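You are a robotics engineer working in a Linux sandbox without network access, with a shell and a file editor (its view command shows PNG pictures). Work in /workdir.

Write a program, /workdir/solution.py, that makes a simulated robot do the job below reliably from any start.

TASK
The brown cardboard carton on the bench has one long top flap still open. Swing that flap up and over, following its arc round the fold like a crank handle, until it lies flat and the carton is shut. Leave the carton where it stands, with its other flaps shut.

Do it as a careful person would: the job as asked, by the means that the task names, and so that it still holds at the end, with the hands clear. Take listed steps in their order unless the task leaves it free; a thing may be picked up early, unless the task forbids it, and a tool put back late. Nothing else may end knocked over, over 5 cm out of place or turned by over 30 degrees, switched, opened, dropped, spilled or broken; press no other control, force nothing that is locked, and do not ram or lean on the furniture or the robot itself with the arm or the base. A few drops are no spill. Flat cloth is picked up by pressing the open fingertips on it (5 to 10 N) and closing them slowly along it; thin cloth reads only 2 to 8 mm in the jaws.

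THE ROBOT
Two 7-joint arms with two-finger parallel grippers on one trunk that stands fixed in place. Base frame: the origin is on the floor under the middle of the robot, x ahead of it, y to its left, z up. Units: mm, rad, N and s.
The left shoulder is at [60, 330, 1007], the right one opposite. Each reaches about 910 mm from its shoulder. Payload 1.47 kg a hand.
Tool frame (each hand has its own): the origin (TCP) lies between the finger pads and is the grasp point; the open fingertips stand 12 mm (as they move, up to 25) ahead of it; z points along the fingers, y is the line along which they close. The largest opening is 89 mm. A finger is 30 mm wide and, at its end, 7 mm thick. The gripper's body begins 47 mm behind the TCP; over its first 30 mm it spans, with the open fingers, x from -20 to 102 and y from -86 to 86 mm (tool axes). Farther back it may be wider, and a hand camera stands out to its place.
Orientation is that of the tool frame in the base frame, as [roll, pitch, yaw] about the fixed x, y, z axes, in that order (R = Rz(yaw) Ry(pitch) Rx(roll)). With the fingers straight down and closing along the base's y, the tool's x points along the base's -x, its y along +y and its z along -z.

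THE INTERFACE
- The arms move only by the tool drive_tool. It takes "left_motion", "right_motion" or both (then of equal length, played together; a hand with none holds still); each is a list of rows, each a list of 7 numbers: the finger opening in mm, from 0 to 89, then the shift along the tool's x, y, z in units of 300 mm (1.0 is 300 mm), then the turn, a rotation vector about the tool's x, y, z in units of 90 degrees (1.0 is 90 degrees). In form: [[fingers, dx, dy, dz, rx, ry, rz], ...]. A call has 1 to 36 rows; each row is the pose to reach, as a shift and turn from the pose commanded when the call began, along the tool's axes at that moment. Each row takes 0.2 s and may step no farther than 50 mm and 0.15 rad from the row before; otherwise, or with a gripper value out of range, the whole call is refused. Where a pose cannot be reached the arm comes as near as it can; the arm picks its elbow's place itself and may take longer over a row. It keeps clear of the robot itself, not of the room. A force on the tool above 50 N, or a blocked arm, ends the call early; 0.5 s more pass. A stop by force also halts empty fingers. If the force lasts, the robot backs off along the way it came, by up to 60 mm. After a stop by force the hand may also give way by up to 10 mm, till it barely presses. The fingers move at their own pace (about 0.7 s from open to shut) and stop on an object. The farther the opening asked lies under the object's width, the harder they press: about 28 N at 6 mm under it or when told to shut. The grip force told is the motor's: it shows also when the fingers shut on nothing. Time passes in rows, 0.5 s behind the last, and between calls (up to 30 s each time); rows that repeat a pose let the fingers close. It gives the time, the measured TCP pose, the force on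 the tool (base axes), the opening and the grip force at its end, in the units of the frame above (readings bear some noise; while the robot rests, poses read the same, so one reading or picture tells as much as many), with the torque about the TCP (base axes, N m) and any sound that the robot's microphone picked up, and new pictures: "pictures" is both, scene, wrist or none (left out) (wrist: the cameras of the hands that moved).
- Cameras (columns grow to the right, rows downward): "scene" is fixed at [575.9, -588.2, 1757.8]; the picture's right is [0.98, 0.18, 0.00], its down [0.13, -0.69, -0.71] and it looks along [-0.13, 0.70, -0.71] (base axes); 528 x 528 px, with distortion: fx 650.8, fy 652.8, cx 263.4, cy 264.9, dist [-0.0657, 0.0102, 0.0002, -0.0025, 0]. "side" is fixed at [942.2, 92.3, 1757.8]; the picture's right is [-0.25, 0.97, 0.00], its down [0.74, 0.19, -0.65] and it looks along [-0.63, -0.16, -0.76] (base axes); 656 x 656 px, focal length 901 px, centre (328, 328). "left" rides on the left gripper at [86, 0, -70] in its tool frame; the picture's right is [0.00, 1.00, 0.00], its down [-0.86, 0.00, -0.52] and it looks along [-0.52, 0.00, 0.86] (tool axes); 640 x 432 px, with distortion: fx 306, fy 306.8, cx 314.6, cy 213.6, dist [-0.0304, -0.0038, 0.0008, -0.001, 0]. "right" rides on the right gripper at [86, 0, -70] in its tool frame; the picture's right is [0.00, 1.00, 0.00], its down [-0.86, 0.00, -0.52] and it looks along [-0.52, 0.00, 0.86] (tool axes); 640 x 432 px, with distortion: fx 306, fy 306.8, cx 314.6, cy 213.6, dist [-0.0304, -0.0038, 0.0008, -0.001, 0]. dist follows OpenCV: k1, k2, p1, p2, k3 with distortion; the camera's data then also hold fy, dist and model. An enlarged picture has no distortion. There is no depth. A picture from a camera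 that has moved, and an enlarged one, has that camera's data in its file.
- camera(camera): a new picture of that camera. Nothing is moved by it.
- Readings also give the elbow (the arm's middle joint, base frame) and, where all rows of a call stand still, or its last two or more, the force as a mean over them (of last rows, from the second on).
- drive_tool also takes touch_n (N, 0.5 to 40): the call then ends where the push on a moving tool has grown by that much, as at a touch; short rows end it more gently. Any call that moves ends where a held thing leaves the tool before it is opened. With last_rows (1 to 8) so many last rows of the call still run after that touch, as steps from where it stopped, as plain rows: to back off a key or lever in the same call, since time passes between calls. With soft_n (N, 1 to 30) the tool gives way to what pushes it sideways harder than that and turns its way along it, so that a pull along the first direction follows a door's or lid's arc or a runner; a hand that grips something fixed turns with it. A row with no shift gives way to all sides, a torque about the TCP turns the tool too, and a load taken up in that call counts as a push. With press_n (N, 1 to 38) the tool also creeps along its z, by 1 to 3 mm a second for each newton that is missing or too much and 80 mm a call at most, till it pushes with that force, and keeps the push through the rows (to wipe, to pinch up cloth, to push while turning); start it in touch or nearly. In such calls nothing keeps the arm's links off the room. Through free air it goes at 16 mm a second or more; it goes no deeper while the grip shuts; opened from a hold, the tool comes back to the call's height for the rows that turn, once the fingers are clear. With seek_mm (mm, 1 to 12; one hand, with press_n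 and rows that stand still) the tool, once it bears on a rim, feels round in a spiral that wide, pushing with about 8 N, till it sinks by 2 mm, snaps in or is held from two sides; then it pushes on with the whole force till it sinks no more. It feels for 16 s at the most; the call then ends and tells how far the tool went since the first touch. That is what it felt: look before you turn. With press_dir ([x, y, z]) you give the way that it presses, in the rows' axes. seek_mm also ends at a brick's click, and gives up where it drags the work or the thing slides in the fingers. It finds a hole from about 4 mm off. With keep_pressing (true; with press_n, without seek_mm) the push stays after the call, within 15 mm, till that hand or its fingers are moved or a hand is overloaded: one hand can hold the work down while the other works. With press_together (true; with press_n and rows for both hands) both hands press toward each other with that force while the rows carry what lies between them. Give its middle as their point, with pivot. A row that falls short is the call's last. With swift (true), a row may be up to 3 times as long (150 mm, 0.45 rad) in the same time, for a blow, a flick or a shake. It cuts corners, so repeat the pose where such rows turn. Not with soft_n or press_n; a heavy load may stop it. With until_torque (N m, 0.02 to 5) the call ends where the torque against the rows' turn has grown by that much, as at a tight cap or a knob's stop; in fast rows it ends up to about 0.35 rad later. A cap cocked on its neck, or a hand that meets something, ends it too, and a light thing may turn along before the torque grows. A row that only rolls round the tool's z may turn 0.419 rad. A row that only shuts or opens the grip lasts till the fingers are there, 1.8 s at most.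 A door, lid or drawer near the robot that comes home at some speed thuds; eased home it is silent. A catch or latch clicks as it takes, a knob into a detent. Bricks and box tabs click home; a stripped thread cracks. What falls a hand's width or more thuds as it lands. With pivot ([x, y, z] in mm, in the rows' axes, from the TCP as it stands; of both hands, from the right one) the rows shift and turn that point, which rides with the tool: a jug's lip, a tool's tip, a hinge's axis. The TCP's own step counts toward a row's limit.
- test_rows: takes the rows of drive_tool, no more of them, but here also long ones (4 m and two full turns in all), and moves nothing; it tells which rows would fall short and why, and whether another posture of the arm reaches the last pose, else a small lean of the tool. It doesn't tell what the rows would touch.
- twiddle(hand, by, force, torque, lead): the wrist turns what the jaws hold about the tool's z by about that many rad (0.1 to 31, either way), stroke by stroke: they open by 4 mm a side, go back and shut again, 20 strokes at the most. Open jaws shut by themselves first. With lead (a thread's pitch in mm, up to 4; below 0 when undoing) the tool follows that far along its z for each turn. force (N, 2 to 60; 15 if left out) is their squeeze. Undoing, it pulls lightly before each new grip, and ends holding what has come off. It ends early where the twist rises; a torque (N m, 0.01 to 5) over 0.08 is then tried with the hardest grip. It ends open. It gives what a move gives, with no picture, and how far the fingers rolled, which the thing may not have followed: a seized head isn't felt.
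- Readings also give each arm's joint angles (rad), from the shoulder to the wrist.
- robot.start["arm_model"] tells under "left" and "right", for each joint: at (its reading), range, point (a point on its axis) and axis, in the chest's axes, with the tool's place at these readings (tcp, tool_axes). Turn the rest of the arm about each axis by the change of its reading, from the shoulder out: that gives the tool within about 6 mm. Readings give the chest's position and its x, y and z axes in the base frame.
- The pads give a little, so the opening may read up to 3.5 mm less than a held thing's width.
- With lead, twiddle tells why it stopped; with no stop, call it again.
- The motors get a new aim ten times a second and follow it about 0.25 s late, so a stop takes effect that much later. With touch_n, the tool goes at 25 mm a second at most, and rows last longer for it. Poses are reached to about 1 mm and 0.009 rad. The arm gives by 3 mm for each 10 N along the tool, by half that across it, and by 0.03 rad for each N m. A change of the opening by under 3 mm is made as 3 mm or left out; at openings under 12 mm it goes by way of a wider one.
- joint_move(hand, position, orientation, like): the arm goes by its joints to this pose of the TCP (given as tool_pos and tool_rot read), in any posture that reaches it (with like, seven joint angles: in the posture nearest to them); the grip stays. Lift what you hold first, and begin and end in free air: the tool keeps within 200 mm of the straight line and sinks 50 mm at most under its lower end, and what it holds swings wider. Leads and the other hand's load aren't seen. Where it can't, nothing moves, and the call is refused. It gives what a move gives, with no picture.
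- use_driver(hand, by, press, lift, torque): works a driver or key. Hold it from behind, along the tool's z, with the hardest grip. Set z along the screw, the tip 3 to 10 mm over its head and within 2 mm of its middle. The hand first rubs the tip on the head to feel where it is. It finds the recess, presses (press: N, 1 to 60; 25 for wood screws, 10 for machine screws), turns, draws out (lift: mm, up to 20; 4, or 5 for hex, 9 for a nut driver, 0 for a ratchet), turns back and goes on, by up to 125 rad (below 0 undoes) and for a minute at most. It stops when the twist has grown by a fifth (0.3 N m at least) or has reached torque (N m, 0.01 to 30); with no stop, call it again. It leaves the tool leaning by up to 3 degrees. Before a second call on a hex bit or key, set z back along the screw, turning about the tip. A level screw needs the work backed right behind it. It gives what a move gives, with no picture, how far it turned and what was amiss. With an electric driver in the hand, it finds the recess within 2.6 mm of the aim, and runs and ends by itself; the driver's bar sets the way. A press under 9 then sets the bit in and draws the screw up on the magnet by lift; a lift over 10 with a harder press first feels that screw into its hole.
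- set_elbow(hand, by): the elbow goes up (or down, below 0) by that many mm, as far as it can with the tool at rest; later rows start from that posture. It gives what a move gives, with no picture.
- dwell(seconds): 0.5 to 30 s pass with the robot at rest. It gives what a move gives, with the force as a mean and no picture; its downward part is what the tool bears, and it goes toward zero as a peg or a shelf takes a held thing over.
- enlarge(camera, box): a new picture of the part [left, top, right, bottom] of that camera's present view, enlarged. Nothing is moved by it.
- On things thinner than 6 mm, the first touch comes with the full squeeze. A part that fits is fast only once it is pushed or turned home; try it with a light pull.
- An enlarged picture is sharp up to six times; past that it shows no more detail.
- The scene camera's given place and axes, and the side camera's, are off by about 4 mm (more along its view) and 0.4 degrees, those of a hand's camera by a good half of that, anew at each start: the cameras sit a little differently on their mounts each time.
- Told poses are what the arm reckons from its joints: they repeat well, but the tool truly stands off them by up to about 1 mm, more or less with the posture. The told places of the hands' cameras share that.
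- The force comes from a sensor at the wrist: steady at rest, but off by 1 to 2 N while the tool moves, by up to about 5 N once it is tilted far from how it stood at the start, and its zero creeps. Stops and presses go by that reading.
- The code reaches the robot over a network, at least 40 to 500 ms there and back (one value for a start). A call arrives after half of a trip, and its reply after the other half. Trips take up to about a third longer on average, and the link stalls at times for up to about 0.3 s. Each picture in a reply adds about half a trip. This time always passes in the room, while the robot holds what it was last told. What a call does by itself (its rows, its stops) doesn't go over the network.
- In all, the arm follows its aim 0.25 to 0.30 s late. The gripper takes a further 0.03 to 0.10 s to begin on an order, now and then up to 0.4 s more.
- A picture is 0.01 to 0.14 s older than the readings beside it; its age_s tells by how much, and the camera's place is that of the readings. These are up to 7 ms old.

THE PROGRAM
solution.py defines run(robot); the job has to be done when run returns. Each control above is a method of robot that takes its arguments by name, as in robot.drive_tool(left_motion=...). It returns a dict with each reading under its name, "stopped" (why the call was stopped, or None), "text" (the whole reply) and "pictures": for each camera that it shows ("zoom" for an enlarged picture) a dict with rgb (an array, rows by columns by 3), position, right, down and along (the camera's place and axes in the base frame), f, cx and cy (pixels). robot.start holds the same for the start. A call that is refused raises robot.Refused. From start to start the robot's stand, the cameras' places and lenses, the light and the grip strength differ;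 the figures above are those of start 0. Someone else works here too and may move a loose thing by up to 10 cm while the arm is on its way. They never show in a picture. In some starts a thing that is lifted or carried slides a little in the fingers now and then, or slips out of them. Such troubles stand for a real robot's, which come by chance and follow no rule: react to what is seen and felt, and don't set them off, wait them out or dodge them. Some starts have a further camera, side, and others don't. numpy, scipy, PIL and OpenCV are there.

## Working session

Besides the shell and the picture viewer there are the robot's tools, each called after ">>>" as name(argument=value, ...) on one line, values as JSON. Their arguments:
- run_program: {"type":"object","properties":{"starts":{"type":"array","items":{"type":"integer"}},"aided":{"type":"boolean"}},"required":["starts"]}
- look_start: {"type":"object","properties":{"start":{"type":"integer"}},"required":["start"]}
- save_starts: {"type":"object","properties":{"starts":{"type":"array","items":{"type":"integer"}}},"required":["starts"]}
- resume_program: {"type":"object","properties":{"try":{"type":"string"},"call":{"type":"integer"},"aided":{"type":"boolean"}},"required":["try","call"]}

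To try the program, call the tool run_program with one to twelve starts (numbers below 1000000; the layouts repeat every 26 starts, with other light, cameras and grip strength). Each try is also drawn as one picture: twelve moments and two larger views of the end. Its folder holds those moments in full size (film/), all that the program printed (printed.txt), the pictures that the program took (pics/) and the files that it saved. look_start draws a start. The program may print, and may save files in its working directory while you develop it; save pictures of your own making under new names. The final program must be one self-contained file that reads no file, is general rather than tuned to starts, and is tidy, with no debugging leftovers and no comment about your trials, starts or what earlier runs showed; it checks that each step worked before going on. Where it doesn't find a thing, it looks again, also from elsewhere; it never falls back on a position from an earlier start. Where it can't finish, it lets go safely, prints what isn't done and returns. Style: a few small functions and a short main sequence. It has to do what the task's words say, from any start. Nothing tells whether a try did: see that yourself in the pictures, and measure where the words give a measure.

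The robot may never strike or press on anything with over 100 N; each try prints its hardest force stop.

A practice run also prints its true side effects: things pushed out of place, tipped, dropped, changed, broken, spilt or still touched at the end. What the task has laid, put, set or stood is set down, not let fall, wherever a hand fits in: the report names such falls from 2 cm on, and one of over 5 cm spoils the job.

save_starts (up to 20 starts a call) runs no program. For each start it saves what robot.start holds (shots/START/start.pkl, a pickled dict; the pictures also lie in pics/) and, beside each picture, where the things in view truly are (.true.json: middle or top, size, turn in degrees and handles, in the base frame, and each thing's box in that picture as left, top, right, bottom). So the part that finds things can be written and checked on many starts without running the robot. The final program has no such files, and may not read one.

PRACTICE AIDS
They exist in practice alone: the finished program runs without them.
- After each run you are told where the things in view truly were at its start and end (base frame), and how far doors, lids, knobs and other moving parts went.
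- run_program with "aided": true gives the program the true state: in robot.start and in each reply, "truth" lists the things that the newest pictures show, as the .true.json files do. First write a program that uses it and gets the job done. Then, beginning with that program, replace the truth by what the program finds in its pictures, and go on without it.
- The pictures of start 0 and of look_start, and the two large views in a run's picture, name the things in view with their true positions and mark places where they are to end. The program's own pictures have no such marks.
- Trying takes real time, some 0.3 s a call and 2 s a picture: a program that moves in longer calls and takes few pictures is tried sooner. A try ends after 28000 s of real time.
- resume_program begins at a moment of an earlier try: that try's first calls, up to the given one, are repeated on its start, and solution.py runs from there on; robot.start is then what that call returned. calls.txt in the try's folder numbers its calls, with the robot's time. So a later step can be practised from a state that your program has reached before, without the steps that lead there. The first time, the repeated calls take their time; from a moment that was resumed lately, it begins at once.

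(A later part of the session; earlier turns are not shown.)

>>> run_program(starts=[1040,1041,1042,1043,1044,1045,1046,1047,1048,1049,1050,1051])

```text
start 1040: the program ran to its end; ended at 62 s after 31 calls; force stops 0; side effects: none; picture: runs/009_start1040/film.png
truly, at the start (base frame, mm): empty carton front flap middle [535.0, 2.0, 1071.0], turned to 55.3 degrees (shut -90.0, open 60.0); empty carton right flap middle [588.0, -218.0, 1027.0], turned to -90.0 degrees (shut -90.0, open 60.0)
truly, at the end (base frame, mm): empty carton front flap middle [623.0, -86.0, 1032.0], turned to -90.0 degrees (shut -90.0, open 60.0); empty carton right flap middle [588.0, -218.0, 1028.0], turned to -90.0 degrees (shut -90.0, open 60.0); empty carton left flap middle [756.0, -51.0, 1028.0], turned to -90.0 degrees (shut -90.0, open 60.0)
truly, parts that move: empty carton front flap turns from -90 (shut) to 60 (open) degrees: 55.3 at the start, -90 to 55.3 on the way, -90 at the end; empty carton right flap turns from -90 (shut) to 60 (open) degrees: -90 at the start, -90 to -90 on the way, -90 at the end; empty carton left flap turns from -90 (shut) to 60 (open) degrees: -90 at the start, -90 to -90 on the way, -90 at the end; empty carton back flap turns from -90 (shut) to 60 (open) degrees: -90 at the start, -90 to -90 on the way, -90 at the end; left bench drawer slides from 0 (shut) to 380 (open) mm: 0 at the start, 0 to 0 on the way, 0 at the end
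The carton is shut.

start 1041: the program ran to its end; ended at 68 s after 31 calls; force stops 0; side effects: none; picture: runs/009_start1041/film.png
truly, at the start (base frame, mm): empty carton front flap middle [535.0, 73.0, 1071.0], turned to 55.3 degrees (shut -90.0, open 60.0); empty carton right flap middle [588.0, -148.0, 1027.0], turned to -90.0 degrees (shut -90.0, open 60.0)
truly, at the end (base frame, mm): empty carton front flap middle [623.0, -15.0, 1032.0], turned to -90.0 degrees (shut -90.0, open 60.0); empty carton right flap middle [588.0, -148.0, 1028.0], turned to -90.0 degrees (shut -90.0, open 60.0); empty carton left flap middle [756.0, 20.0, 1028.0], turned to -90.0 degrees (shut -90.0, open 60.0)
truly, parts that move: empty carton front flap turns from -90 (shut) to 60 (open) degrees: 55.3 at the start, -90 to 55.3 on the way, -90 at the end; empty carton right flap turns from -90 (shut) to 60 (open) degrees: -90 at the start, -90 to -90 on the way, -90 at the end; empty carton left flap turns from -90 (shut) to 60 (open) degrees: -90 at the start, -90 to -90 on the way, -90 at the end; empty carton back flap turns from -90 (shut) to 60 (open) degrees: -90 at the start, -90 to -90 on the way, -90 at the end; left bench drawer slides from 0 (shut) to 380 (open) mm: 0 at the start, 0 to 0 on the way, 0 at the end
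The carton is shut.

start 1042: the program ran to its end; ended at 60 s after 31 calls; force stops 0; side effects: none; picture: runs/009_start1042/film.png
truly, at the start (base frame, mm): empty carton front flap middle [571.0, 37.0, 1071.0], turned to 55.3 degrees (shut -90.0, open 60.0); empty carton right flap middle [623.0, -183.0, 1027.0], turned to -90.0 degrees (shut -90.0, open 60.0)
truly, at the end (base frame, mm): empty carton front flap middle [658.0, -50.0, 1032.0], turned to -90.0 degrees (shut -90.0, open 60.0); empty carton right flap middle [623.0, -183.0, 1028.0], turned to -90.0 degrees (shut -90.0, open 60.0); empty carton left flap middle [791.0, -15.0, 1028.0], turned to -90.0 degrees (shut -90.0, open 60.0)
truly, parts that move: empty carton front flap turns from -90 (shut) to 60 (open) degrees: 55.3 at the start, -90 to 55.3 on the way, -90 at the end; empty carton right flap turns from -90 (shut) to 60 (open) degrees: -90 at the start, -90 to -90 on the way, -90 at the end; empty carton left flap turns from -90 (shut) to 60 (open) degrees: -90 at the start, -90 to -90 on the way, -90 at the end; empty carton back flap turns from -90 (shut) to 60 (open) degrees: -90 at the start, -90 to -90 on the way, -90 at the end; left bench drawer slides from 0 (shut) to 380 (open) mm: 0 at the start, 0 to 0 on the way, 0 at the end
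The carton is shut.

start 1043: the program ran to its end; ended at 58 s after 32 calls; force stops 0; side effects: none; picture: runs/009_start1043/film.png
truly, at the start (base frame, mm): empty carton front flap middle [535.0, 2.0, 1071.0], turned to 55.3 degrees (shut -90.0, open 60.0); empty carton right flap middle [588.0, -218.0, 1027.0], turned to -90.0 degrees (shut -90.0, open 60.0)
truly, at the end (base frame, mm): empty carton front flap middle [623.0, -86.0, 1032.0], turned to -90.0 degrees (shut -90.0, open 60.0); empty carton right flap middle [588.0, -218.0, 1028.0], turned to -90.0 degrees (shut -90.0, open 60.0); empty carton left flap middle [756.0, -51.0, 1028.0], turned to -90.0 degrees (shut -90.0, open 60.0)
truly, parts that move: empty carton front flap turns from -90 (shut) to 60 (open) degrees: 55.3 at the start, -90 to 55.3 on the way, -90 at the end; empty carton right flap turns from -90 (shut) to 60 (open) degrees: -90 at the start, -90 to -90 on the way, -90 at the end; empty carton left flap turns from -90 (shut) to 60 (open) degrees: -90 at the start, -90 to -90 on the way, -90 at the end; empty carton back flap turns from -90 (shut) to 60 (open) degrees: -90 at the start, -90 to -90 on the way, -90 at the end; left bench drawer slides from 0 (shut) to 380 (open) mm: 0 at the start, 0 to 0 on the way, 0 at the end
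The carton is shut.

start 1044: the program ran to its end; ended at 59 s after 32 calls; force stops 0; side effects: none; picture: runs/009_start1044/film.png
truly, at the start (base frame, mm): empty carton front flap middle [535.0, 73.0, 1071.0], turned to 55.3 degrees (shut -90.0, open 60.0); empty carton right flap middle [588.0, -148.0, 1027.0], turned to -90.0 degrees (shut -90.0, open 60.0)
truly, at the end (base frame, mm): empty carton front flap middle [623.0, -15.0, 1032.0], turned to -90.0 degrees (shut -90.0, open 60.0); empty carton right flap middle [588.0, -148.0, 1028.0], turned to -90.0 degrees (shut -90.0, open 60.0); empty carton left flap middle [756.0, 20.0, 1028.0], turned to -90.0 degrees (shut -90.0, open 60.0)
truly, parts that move: empty carton front flap turns from -90 (shut) to 60 (open) degrees: 55.3 at the start, -90 to 55.3 on the way, -90 at the end; empty carton right flap turns from -90 (shut) to 60 (open) degrees: -90 at the start, -90 to -90 on the way, -90 at the end; empty carton left flap turns from -90 (shut) to 60 (open) degrees: -90 at the start, -90 to -90 on the way, -90 at the end; empty carton back flap turns from -90 (shut) to 60 (open) degrees: -90 at the start, -90 to -90 on the way, -90 at the end; left bench drawer slides from 0 (shut) to 380 (open) mm: 0 at the start, 0 to 0 on the way, 0 at the end
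The carton is shut.

start 1045: the program ran to its end; ended at 58 s after 32 calls; force stops 0; side effects: none; picture: runs/009_start1045/film.png
truly, at the start (base frame, mm): empty carton front flap middle [571.0, 37.0, 1071.0], turned to 55.3 degrees (shut -90.0, open 60.0); empty carton right flap middle [623.0, -183.0, 1027.0], turned to -90.0 degrees (shut -90.0, open 60.0)
truly, at the end (base frame, mm): empty carton front flap middle [658.0, -50.0, 1032.0], turned to -90.0 degrees (shut -90.0, open 60.0); empty carton right flap middle [623.0, -183.0, 1028.0], turned to -90.0 degrees (shut -90.0, open 60.0); empty carton left flap middle [791.0, -15.0, 1028.0], turned to -90.0 degrees (shut -90.0, open 60.0)
truly, parts that move: empty carton front flap turns from -90 (shut) to 60 (open) degrees: 55.3 at the start, -90 to 55.3 on the way, -90 at the end; empty carton right flap turns from -90 (shut) to 60 (open) degrees: -90 at the start, -90 to -90 on the way, -90 at the end; empty carton left flap turns from -90 (shut) to 60 (open) degrees: -90 at the start, -90 to -90 on the way, -90 at the end; empty carton back flap turns from -90 (shut) to 60 (open) degrees: -90 at the start, -90 to -90 on the way, -90 at the end; left bench drawer slides from 0 (shut) to 380 (open) mm: 0 at the start, 0 to 0 on the way, 0 at the end
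The carton is shut.

start 1046: the program ran to its end; ended at 60 s after 31 calls; force stops 0; side effects: none; picture: runs/009_start1046/film.png
truly, at the start (base frame, mm): empty carton front flap middle [535.0, 2.0, 1071.0], turned to 55.3 degrees (shut -90.0, open 60.0); empty carton right flap middle [588.0, -218.0, 1027.0], turned to -90.0 degrees (shut -90.0, open 60.0)
truly, at the end (base frame, mm): empty carton front flap middle [623.0, -86.0, 1032.0], turned to -90.0 degrees (shut -90.0, open 60.0); empty carton right flap middle [588.0, -218.0, 1028.0], turned to -90.0 degrees (shut -90.0, open 60.0); empty carton left flap middle [756.0, -51.0, 1028.0], turned to -90.0 degrees (shut -90.0, open 60.0)
truly, parts that move: empty carton front flap turns from -90 (shut) to 60 (open) degrees: 55.3 at the start, -90 to 55.3 on the way, -90 at the end; empty carton right flap turns from -90 (shut) to 60 (open) degrees: -90 at the start, -90 to -90 on the way, -90 at the end; empty carton left flap turns from -90 (shut) to 60 (open) degrees: -90 at the start, -90 to -90 on the way, -90 at the end; empty carton back flap turns from -90 (shut) to 60 (open) degrees: -90 at the start, -90 to -90 on the way, -90 at the end; left bench drawer slides from 0 (shut) to 380 (open) mm: 0 at the start, 0 to 0 on the way, 0 at the end
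The carton is shut.

start 1047: the program ran to its end; ended at 62 s after 31 calls; force stops 0; side effects: none; picture: runs/009_start1047/film.png
truly, at the start (base frame, mm): empty carton front flap middle [535.0, 73.0, 1071.0], turned to 55.3 degrees (shut -90.0, open 60.0); empty carton right flap middle [588.0, -148.0, 1027.0], turned to -90.0 degrees (shut -90.0, open 60.0)
truly, at the end (base frame, mm): empty carton front flap middle [623.0, -15.0, 1032.0], turned to -90.0 degrees (shut -90.0, open 60.0); empty carton right flap middle [588.0, -148.0, 1028.0], turned to -90.0 degrees (shut -90.0, open 60.0); empty carton left flap middle [756.0, 20.0, 1028.0], turned to -90.0 degrees (shut -90.0, open 60.0)
truly, parts that move: empty carton front flap turns from -90 (shut) to 60 (open) degrees: 55.3 at the start, -90 to 55.3 on the way, -90 at the end; empty carton right flap turns from -90 (shut) to 60 (open) degrees: -90 at the start, -90 to -90 on the way, -90 at the end; empty carton left flap turns from -90 (shut) to 60 (open) degrees: -90 at the start, -90 to -90 on the way, -90 at the end; empty carton back flap turns from -90 (shut) to 60 (open) degrees: -90 at the start, -90 to -90 on the way, -90 at the end; left bench drawer slides from 0 (shut) to 380 (open) mm: 0 at the start, 0 to 0 on the way, 0 at the end
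The carton is shut.

start 1048: the program ran to its end; ended at 56 s after 32 calls; force stops 0; side effects: none; picture: runs/009_start1048/film.png
truly, at the start (base frame, mm): empty carton front flap middle [571.0, 37.0, 1071.0], turned to 55.3 degrees (shut -90.0, open 60.0); empty carton right flap middle [623.0, -183.0, 1027.0], turned to -90.0 degrees (shut -90.0, open 60.0)
truly, at the end (base frame, mm): empty carton front flap middle [658.0, -50.0, 1032.0], turned to -90.0 degrees (shut -90.0, open 60.0); empty carton right flap middle [623.0, -183.0, 1028.0], turned to -90.0 degrees (shut -90.0, open 60.0); empty carton left flap middle [791.0, -15.0, 1028.0], turned to -90.0 degrees (shut -90.0, open 60.0)
truly, parts that move: empty carton front flap turns from -90 (shut) to 60 (open) degrees: 55.3 at the start, -90 to 55.3 on the way, -90 at the end; empty carton right flap turns from -90 (shut) to 60 (open) degrees: -90 at the start, -90 to -90 on the way, -90 at the end; empty carton left flap turns from -90 (shut) to 60 (open) degrees: -90 at the start, -90 to -90 on the way, -90 at the end; empty carton back flap turns from -90 (shut) to 60 (open) degrees: -90 at the start, -90 to -90 on the way, -90 at the end; left bench drawer slides from 0 (shut) to 380 (open) mm: 0 at the start, 0 to 0 on the way, 0 at the end
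The carton is shut.

start 1049: the program ran to its end; ended at 53 s after 30 calls; force stops 0; side effects: none; picture: runs/009_start1049/film.png
truly, at the start (base frame, mm): empty carton front flap middle [535.0, 2.0, 1071.0], turned to 55.3 degrees (shut -90.0, open 60.0); empty carton right flap middle [588.0, -218.0, 1027.0], turned to -90.0 degrees (shut -90.0, open 60.0)
truly, at the end (base frame, mm): empty carton front flap middle [623.0, -86.0, 1032.0], turned to -90.0 degrees (shut -90.0, open 60.0); empty carton right flap middle [588.0, -218.0, 1028.0], turned to -90.0 degrees (shut -90.0, open 60.0); empty carton left flap middle [756.0, -51.0, 1028.0], turned to -90.0 degrees (shut -90.0, open 60.0)
truly, parts that move: empty carton front flap turns from -90 (shut) to 60 (open) degrees: 55.3 at the start, -90 to 55.3 on the way, -90 at the end; empty carton right flap turns from -90 (shut) to 60 (open) degrees: -90 at the start, -90 to -90 on the way, -90 at the end; empty carton left flap turns from -90 (shut) to 60 (open) degrees: -90 at the start, -90 to -90 on the way, -90 at the end; empty carton back flap turns from -90 (shut) to 60 (open) degrees: -90 at the start, -90 to -90 on the way, -90 at the end; left bench drawer slides from 0 (shut) to 380 (open) mm: 0 at the start, 0 to 0 on the way, 0 at the end
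The carton is shut.

start 1050: the program ran to its end; ended at 58 s after 31 calls; force stops 0; side effects: none; picture: runs/009_start1050/film.png
truly, at the start (base frame, mm): empty carton front flap middle [535.0, 73.0, 1071.0], turned to 55.3 degrees (shut -90.0, open 60.0); empty carton right flap middle [588.0, -148.0, 1027.0], turned to -90.0 degrees (shut -90.0, open 60.0)
truly, at the end (base frame, mm): empty carton front flap middle [623.0, -15.0, 1032.0], turned to -90.0 degrees (shut -90.0, open 60.0); empty carton right flap middle [588.0, -148.0, 1028.0], turned to -90.0 degrees (shut -90.0, open 60.0); empty carton left flap middle [756.0, 20.0, 1028.0], turned to -90.0 degrees (shut -90.0, open 60.0)
truly, parts that move: empty carton front flap turns from -90 (shut) to 60 (open) degrees: 55.3 at the start, -90 to 55.3 on the way, -90 at the end; empty carton right flap turns from -90 (shut) to 60 (open) degrees: -90 at the start, -90 to -90 on the way, -90 at the end; empty carton left flap turns from -90 (shut) to 60 (open) degrees: -90 at the start, -90 to -90 on the way, -90 at the end; empty carton back flap turns from -90 (shut) to 60 (open) degrees: -90 at the start, -90 to -90 on the way, -90 at the end; left bench drawer slides from 0 (shut) to 380 (open) mm: 0 at the start, 0 to 0 on the way, 0 at the end
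The carton is shut.

start 1051: the program ran to its end; ended at 60 s after 32 calls; force stops 0; side effects: none; picture: runs/009_start1051/film.png
truly, at the start (base frame, mm): empty carton front flap middle [571.0, 37.0, 1071.0], turned to 55.3 degrees (shut -90.0, open 60.0); empty carton right flap middle [623.0, -183.0, 1027.0], turned to -90.0 degrees (shut -90.0, open 60.0)
truly, at the end (base frame, mm): empty carton front flap middle [658.0, -50.0, 1032.0], turned to -90.0 degrees (shut -90.0, open 60.0); empty carton right flap middle [623.0, -183.0, 1028.0], turned to -90.0 degrees (shut -90.0, open 60.0); empty carton left flap middle [791.0, -15.0, 1028.0], turned to -90.0 degrees (shut -90.0, open 60.0)
truly, parts that move: empty carton front flap turns from -90 (shut) to 60 (open) degrees: 55.3 at the start, -90 to 55.3 on the way, -90 at the end; empty carton right flap turns from -90 (shut) to 60 (open) degrees: -90 at the start, -90 to -90 on the way, -90 at the end; empty carton left flap turns from -90 (shut) to 60 (open) degrees: -90 at the start, -90 to -90 on the way, -90 at the end; empty carton back flap turns from -90 (shut) to 60 (open) degrees: -90 at the start, -90 to -90 on the way, -90 at the end; left bench drawer slides from 0 (shut) to 380 (open) mm: 0 at the start, 0 to 0 on the way, 0 at the end
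The carton is shut.
```

View /workdir/runs/009_start1051/film.png

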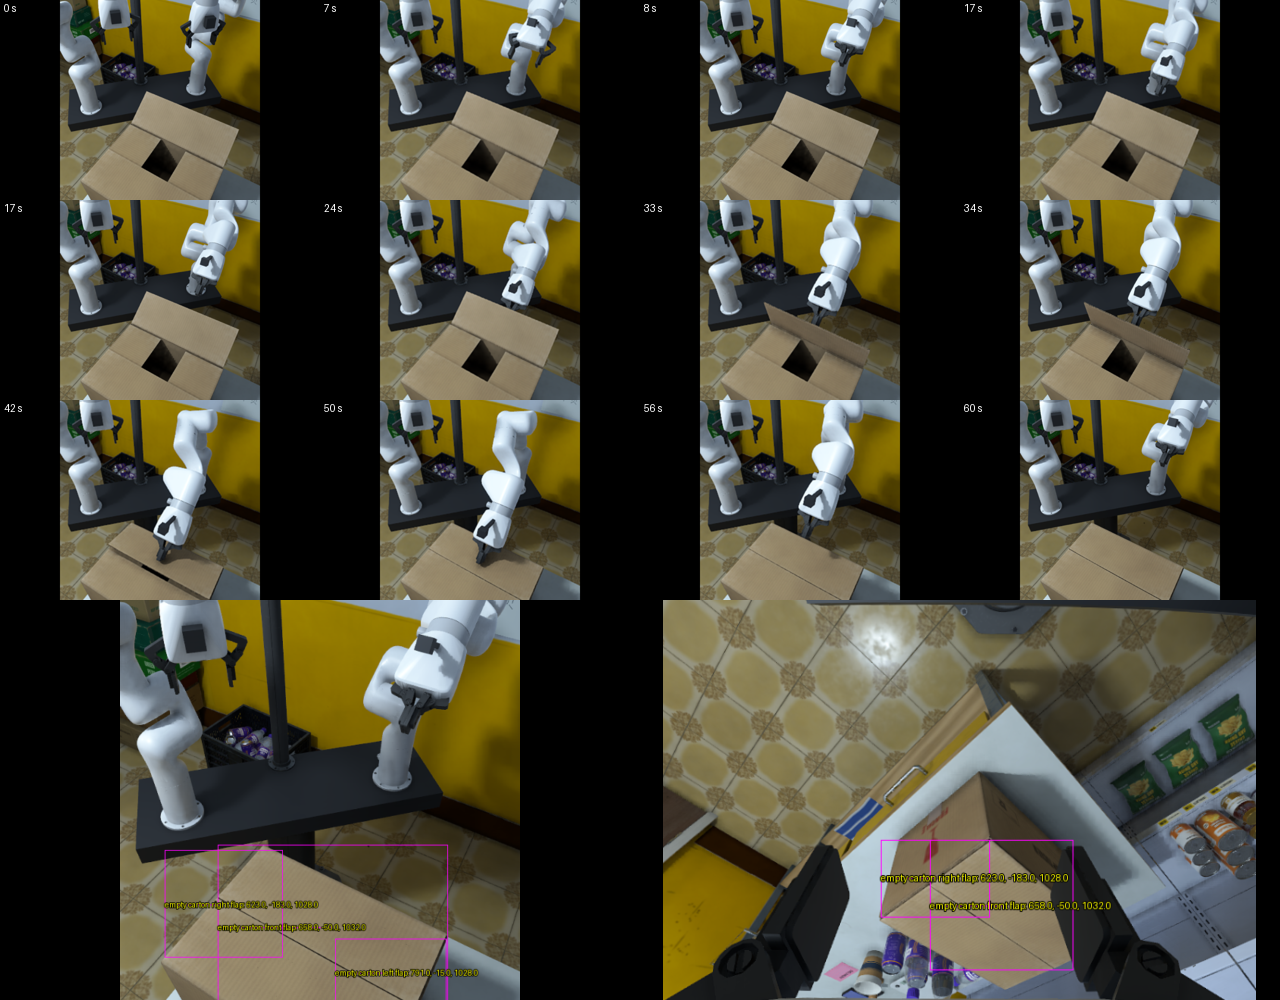

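>>> run_program(starts=[1052,1053,1054,1055,1056,1057,1058,1059,1060,1061,1062,1063])

```text
start 1052: the program ran to its end; ended at 61 s after 30 calls; force stops 0; side effects: none; picture: runs/010_start1052/film.png
truly, at the start (base frame, mm): empty carton front flap middle [535.0, 2.0, 1071.0], turned to 55.3 degrees (shut -90.0, open 60.0); empty carton right flap middle [588.0, -218.0, 1027.0], turned to -90.0 degrees (shut -90.0, open 60.0)
truly, at the end (base frame, mm): empty carton front flap middle [623.0, -86.0, 1032.0], turned to -90.0 degrees (shut -90.0, open 60.0); empty carton right flap middle [588.0, -218.0, 1028.0], turned to -90.0 degrees (shut -90.0, open 60.0); empty carton left flap middle [756.0, -51.0, 1028.0], turned to -90.0 degrees (shut -90.0, open 60.0)
truly, parts that move: empty carton front flap turns from -90 (shut) to 60 (open) degrees: 55.3 at the start, -90 to 55.3 on the way, -90 at the end; empty carton right flap turns from -90 (shut) to 60 (open) degrees: -90 at the start, -90 to -90 on the way, -90 at the end; empty carton left flap turns from -90 (shut) to 60 (open) degrees: -90 at the start, -90 to -90 on the way, -90 at the end; empty carton back flap turns from -90 (shut) to 60 (open) degrees: -90 at the start, -90 to -90 on the way, -90 at the end; left bench drawer slides from 0 (shut) to 380 (open) mm: 0 at the start, 0 to 0 on the way, 0 at the end
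The carton is shut.

start 1053: the program ran to its end; ended at 63 s after 31 calls; force stops 0; side effects: none; picture: runs/010_start1053/film.png
truly, at the start (base frame, mm): empty carton front flap middle [535.0, 73.0, 1071.0], turned to 55.3 degrees (shut -90.0, open 60.0); empty carton right flap middle [588.0, -148.0, 1027.0], turned to -90.0 degrees (shut -90.0, open 60.0)
truly, at the end (base frame, mm): empty carton front flap middle [623.0, -15.0, 1032.0], turned to -90.0 degrees (shut -90.0, open 60.0); empty carton right flap middle [588.0, -148.0, 1028.0], turned to -90.0 degrees (shut -90.0, open 60.0); empty carton left flap middle [756.0, 20.0, 1028.0], turned to -90.0 degrees (shut -90.0, open 60.0)
truly, parts that move: empty carton front flap turns from -90 (shut) to 60 (open) degrees: 55.3 at the start, -90 to 55.3 on the way, -90 at the end; empty carton right flap turns from -90 (shut) to 60 (open) degrees: -90 at the start, -90 to -90 on the way, -90 at the end; empty carton left flap turns from -90 (shut) to 60 (open) degrees: -90 at the start, -90 to -90 on the way, -90 at the end; empty carton back flap turns from -90 (shut) to 60 (open) degrees: -90 at the start, -90 to -90 on the way, -90 at the end; left bench drawer slides from 0 (shut) to 380 (open) mm: 0 at the start, 0 to 0 on the way, 0 at the end
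The carton is shut.

start 1054: the program ran to its end; ended at 63 s after 31 calls; force stops 0; side effects: none; picture: runs/010_start1054/film.png
truly, at the start (base frame, mm): empty carton front flap middle [571.0, 37.0, 1071.0], turned to 55.3 degrees (shut -90.0, open 60.0); empty carton right flap middle [623.0, -183.0, 1027.0], turned to -90.0 degrees (shut -90.0, open 60.0)
truly, at the end (base frame, mm): empty carton front flap middle [658.0, -50.0, 1032.0], turned to -90.0 degrees (shut -90.0, open 60.0); empty carton right flap middle [623.0, -183.0, 1028.0], turned to -90.0 degrees (shut -90.0, open 60.0); empty carton left flap middle [791.0, -15.0, 1028.0], turned to -90.0 degrees (shut -90.0, open 60.0)
truly, parts that move: empty carton front flap turns from -90 (shut) to 60 (open) degrees: 55.3 at the start, -90 to 55.3 on the way, -90 at the end; empty carton right flap turns from -90 (shut) to 60 (open) degrees: -90 at the start, -90 to -90 on the way, -90 at the end; empty carton left flap turns from -90 (shut) to 60 (open) degrees: -90 at the start, -90 to -90 on the way, -90 at the end; empty carton back flap turns from -90 (shut) to 60 (open) degrees: -90 at the start, -90 to -90 on the way, -90 at the end; left bench drawer slides from 0 (shut) to 380 (open) mm: 0 at the start, 0 to 0 on the way, 0 at the end
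The carton is shut.

start 1055: the program ran to its end; ended at 53 s after 30 calls; force stops 0; side effects: none; picture: runs/010_start1055/film.png
truly, at the start (base frame, mm): empty carton front flap middle [535.0, 2.0, 1071.0], turned to 55.3 degrees (shut -90.0, open 60.0); empty carton right flap middle [588.0, -218.0, 1027.0], turned to -90.0 degrees (shut -90.0, open 60.0)
truly, at the end (base frame, mm): empty carton front flap middle [623.0, -86.0, 1032.0], turned to -90.0 degrees (shut -90.0, open 60.0); empty carton right flap middle [588.0, -218.0, 1028.0], turned to -90.0 degrees (shut -90.0, open 60.0); empty carton left flap middle [756.0, -51.0, 1028.0], turned to -90.0 degrees (shut -90.0, open 60.0)
truly, parts that move: empty carton front flap turns from -90 (shut) to 60 (open) degrees: 55.3 at the start, -90 to 55.3 on the way, -90 at the end; empty carton right flap turns from -90 (shut) to 60 (open) degrees: -90 at the start, -90 to -90 on the way, -90 at the end; empty carton left flap turns from -90 (shut) to 60 (open) degrees: -90 at the start, -90 to -90 on the way, -90 at the end; empty carton back flap turns from -90 (shut) to 60 (open) degrees: -90 at the start, -90 to -90 on the way, -90 at the end; left bench drawer slides from 0 (shut) to 380 (open) mm: 0 at the start, 0 to 0 on the way, 0 at the end
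The carton is shut.

start 1056: the program ran to its end; ended at 64 s after 32 calls; force stops 0; side effects: none; picture: runs/010_start1056/film.png
truly, at the start (base frame, mm): empty carton front flap middle [535.0, 73.0, 1071.0], turned to 55.3 degrees (shut -90.0, open 60.0); empty carton right flap middle [588.0, -148.0, 1027.0], turned to -90.0 degrees (shut -90.0, open 60.0)
truly, at the end (base frame, mm): empty carton front flap middle [623.0, -15.0, 1032.0], turned to -90.0 degrees (shut -90.0, open 60.0); empty carton right flap middle [588.0, -148.0, 1028.0], turned to -90.0 degrees (shut -90.0, open 60.0); empty carton left flap middle [756.0, 20.0, 1028.0], turned to -90.0 degrees (shut -90.0, open 60.0)
truly, parts that move: empty carton front flap turns from -90 (shut) to 60 (open) degrees: 55.3 at the start, -90 to 55.3 on the way, -90 at the end; empty carton right flap turns from -90 (shut) to 60 (open) degrees: -90 at the start, -90 to -90 on the way, -90 at the end; empty carton left flap turns from -90 (shut) to 60 (open) degrees: -90 at the start, -90 to -90 on the way, -90 at the end; empty carton back flap turns from -90 (shut) to 60 (open) degrees: -90 at the start, -90 to -90 on the way, -90 at the end; left bench drawer slides from 0 (shut) to 380 (open) mm: 0 at the start, 0 to 0 on the way, 0 at the end
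The carton is shut.

start 1057: the program ran to its end; ended at 58 s after 32 calls; force stops 0; side effects: none; picture: runs/010_start1057/film.png
truly, at the start (base frame, mm): empty carton front flap middle [571.0, 37.0, 1071.0], turned to 55.3 degrees (shut -90.0, open 60.0); empty carton right flap middle [623.0, -183.0, 1027.0], turned to -90.0 degrees (shut -90.0, open 60.0)
truly, at the end (base frame, mm): empty carton front flap middle [658.0, -50.0, 1032.0], turned to -90.0 degrees (shut -90.0, open 60.0); empty carton right flap middle [623.0, -183.0, 1028.0], turned to -90.0 degrees (shut -90.0, open 60.0); empty carton left flap middle [791.0, -15.0, 1028.0], turned to -90.0 degrees (shut -90.0, open 60.0)
truly, parts that move: empty carton front flap turns from -90 (shut) to 60 (open) degrees: 55.3 at the start, -90 to 55.3 on the way, -90 at the end; empty carton right flap turns from -90 (shut) to 60 (open) degrees: -90 at the start, -90 to -90 on the way, -90 at the end; empty carton left flap turns from -90 (shut) to 60 (open) degrees: -90 at the start, -90 to -90 on the way, -90 at the end; empty carton back flap turns from -90 (shut) to 60 (open) degrees: -90 at the start, -90 to -90 on the way, -90 at the end; left bench drawer slides from 0 (shut) to 380 (open) mm: 0 at the start, 0 to 0 on the way, 0 at the end
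The carton is shut.

start 1058: the program ran to its end; ended at 56 s after 31 calls; force stops 0; side effects: none; picture: runs/010_start1058/film.png
truly, at the start (base frame, mm): empty carton front flap middle [535.0, 73.0, 1071.0], turned to 55.3 degrees (shut -90.0, open 60.0); empty carton right flap middle [588.0, -148.0, 1027.0], turned to -90.0 degrees (shut -90.0, open 60.0)
truly, at the end (base frame, mm): empty carton front flap middle [623.0, -15.0, 1032.0], turned to -90.0 degrees (shut -90.0, open 60.0); empty carton right flap middle [588.0, -148.0, 1028.0], turned to -90.0 degrees (shut -90.0, open 60.0); empty carton left flap middle [756.0, 20.0, 1028.0], turned to -90.0 degrees (shut -90.0, open 60.0)
truly, parts that move: empty carton front flap turns from -90 (shut) to 60 (open) degrees: 55.3 at the start, -90 to 55.3 on the way, -90 at the end; empty carton right flap turns from -90 (shut) to 60 (open) degrees: -90 at the start, -90 to -90 on the way, -90 at the end; empty carton left flap turns from -90 (shut) to 60 (open) degrees: -90 at the start, -90 to -90 on the way, -90 at the end; empty carton back flap turns from -90 (shut) to 60 (open) degrees: -90 at the start, -90 to -90 on the way, -90 at the end; left bench drawer slides from 0 (shut) to 380 (open) mm: 0 at the start, 0 to 0 on the way, 0 at the end
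The carton is shut.

start 1059: the program ran to its end; ended at 61 s after 31 calls; force stops 0; side effects: none; picture: runs/010_start1059/film.png
truly, at the start (base frame, mm): empty carton front flap middle [571.0, 37.0, 1071.0], turned to 55.3 degrees (shut -90.0, open 60.0); empty carton right flap middle [623.0, -183.0, 1027.0], turned to -90.0 degrees (shut -90.0, open 60.0)
truly, at the end (base frame, mm): empty carton front flap middle [658.0, -50.0, 1032.0], turned to -90.0 degrees (shut -90.0, open 60.0); empty carton right flap middle [623.0, -183.0, 1028.0], turned to -90.0 degrees (shut -90.0, open 60.0); empty carton left flap middle [791.0, -15.0, 1028.0], turned to -90.0 degrees (shut -90.0, open 60.0)
truly, parts that move: empty carton front flap turns from -90 (shut) to 60 (open) degrees: 55.3 at the start, -90 to 55.3 on the way, -90 at the end; empty carton right flap turns from -90 (shut) to 60 (open) degrees: -90 at the start, -90 to -90 on the way, -90 at the end; empty carton left flap turns from -90 (shut) to 60 (open) degrees: -90 at the start, -90 to -90 on the way, -90 at the end; empty carton back flap turns from -90 (shut) to 60 (open) degrees: -90 at the start, -90 to -90 on the way, -90 at the end; left bench drawer slides from 0 (shut) to 380 (open) mm: 0 at the start, 0 to 0 on the way, 0 at the end
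The carton is shut.

start 1060: the program ran to its end; ended at 61 s after 31 calls; force stops 0; side effects: none; picture: runs/010_start1060/film.png
truly, at the start (base frame, mm): empty carton front flap middle [571.0, 37.0, 1071.0], turned to 55.3 degrees (shut -90.0, open 60.0); empty carton right flap middle [623.0, -183.0, 1027.0], turned to -90.0 degrees (shut -90.0, open 60.0)
truly, at the end (base frame, mm): empty carton front flap middle [658.0, -50.0, 1032.0], turned to -90.0 degrees (shut -90.0, open 60.0); empty carton right flap middle [623.0, -183.0, 1028.0], turned to -90.0 degrees (shut -90.0, open 60.0); empty carton left flap middle [791.0, -15.0, 1028.0], turned to -90.0 degrees (shut -90.0, open 60.0)
truly, parts that move: empty carton front flap turns from -90 (shut) to 60 (open) degrees: 55.3 at the start, -90 to 55.3 on the way, -90 at the end; empty carton right flap turns from -90 (shut) to 60 (open) degrees: -90 at the start, -90 to -90 on the way, -90 at the end; empty carton left flap turns from -90 (shut) to 60 (open) degrees: -90 at the start, -90 to -90 on the way, -90 at the end; empty carton back flap turns from -90 (shut) to 60 (open) degrees: -90 at the start, -90 to -90 on the way, -90 at the end; left bench drawer slides from 0 (shut) to 380 (open) mm: 0 at the start, 0 to 0 on the way, 0 at the end
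The carton is shut.

start 1061: the program ran to its end; ended at 58 s after 32 calls; force stops 0; side effects: none; picture: runs/010_start1061/film.png
truly, at the start (base frame, mm): empty carton front flap middle [571.0, 37.0, 1071.0], turned to 55.3 degrees (shut -90.0, open 60.0); empty carton right flap middle [623.0, -183.0, 1027.0], turned to -90.0 degrees (shut -90.0, open 60.0)
truly, at the end (base frame, mm): empty carton front flap middle [658.0, -50.0, 1032.0], turned to -90.0 degrees (shut -90.0, open 60.0); empty carton right flap middle [623.0, -183.0, 1028.0], turned to -90.0 degrees (shut -90.0, open 60.0); empty carton left flap middle [791.0, -15.0, 1028.0], turned to -90.0 degrees (shut -90.0, open 60.0)
truly, parts that move: empty carton front flap turns from -90 (shut) to 60 (open) degrees: 55.3 at the start, -90 to 55.3 on the way, -90 at the end; empty carton right flap turns from -90 (shut) to 60 (open) degrees: -90 at the start, -90 to -90 on the way, -90 at the end; empty carton left flap turns from -90 (shut) to 60 (open) degrees: -90 at the start, -90 to -90 on the way, -90 at the end; empty carton back flap turns from -90 (shut) to 60 (open) degrees: -90 at the start, -90 to -90 on the way, -90 at the end; left bench drawer slides from 0 (shut) to 380 (open) mm: 0 at the start, 0 to 0 on the way, 0 at the end
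The carton is shut.

start 1062: the program ran to its end; ended at 64 s after 32 calls; force stops 0; side effects: none; picture: runs/010_start1062/film.png
truly, at the start (base frame, mm): empty carton front flap middle [571.0, 37.0, 1071.0], turned to 55.3 degrees (shut -90.0, open 60.0); empty carton right flap middle [623.0, -183.0, 1027.0], turned to -90.0 degrees (shut -90.0, open 60.0)
truly, at the end (base frame, mm): empty carton front flap middle [658.0, -50.0, 1032.0], turned to -90.0 degrees (shut -90.0, open 60.0); empty carton right flap middle [623.0, -183.0, 1028.0], turned to -90.0 degrees (shut -90.0, open 60.0); empty carton left flap middle [791.0, -15.0, 1028.0], turned to -90.0 degrees (shut -90.0, open 60.0)
truly, parts that move: empty carton front flap turns from -90 (shut) to 60 (open) degrees: 55.3 at the start, -90 to 55.3 on the way, -90 at the end; empty carton right flap turns from -90 (shut) to 60 (open) degrees: -90 at the start, -90 to -90 on the way, -90 at the end; empty carton left flap turns from -90 (shut) to 60 (open) degrees: -90 at the start, -90 to -90 on the way, -90 at the end; empty carton back flap turns from -90 (shut) to 60 (open) degrees: -90 at the start, -90 to -90 on the way, -90 at the end; left bench drawer slides from 0 (shut) to 380 (open) mm: 0 at the start, 0 to 0 on the way, 0 at the end
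The carton is shut.

start 1063: the program ran to its end; ended at 55 s after 30 calls; force stops 0; side effects: none; picture: runs/010_start1063/film.png
truly, at the start (base frame, mm): empty carton front flap middle [571.0, 37.0, 1071.0], turned to 55.3 degrees (shut -90.0, open 60.0); empty carton right flap middle [623.0, -183.0, 1027.0], turned to -90.0 degrees (shut -90.0, open 60.0)
truly, at the end (base frame, mm): empty carton front flap middle [658.0, -50.0, 1032.0], turned to -90.0 degrees (shut -90.0, open 60.0); empty carton right flap middle [623.0, -183.0, 1028.0], turned to -90.0 degrees (shut -90.0, open 60.0); empty carton left flap middle [791.0, -15.0, 1028.0], turned to -90.0 degrees (shut -90.0, open 60.0)
truly, parts that move: empty carton front flap turns from -90 (shut) to 60 (open) degrees: 55.3 at the start, -90 to 55.3 on the way, -90 at the end; empty carton right flap turns from -90 (shut) to 60 (open) degrees: -90 at the start, -90 to -90 on the way, -90 at the end; empty carton left flap turns from -90 (shut) to 60 (open) degrees: -90 at the start, -90 to -90 on the way, -90 at the end; empty carton back flap turns from -90 (shut) to 60 (open) degrees: -90 at the start, -90 to -90 on the way, -90 at the end; left bench drawer slides from 0 (shut) to 380 (open) mm: 0 at the start, 0 to 0 on the way, 0 at the end
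The carton is shut.
```

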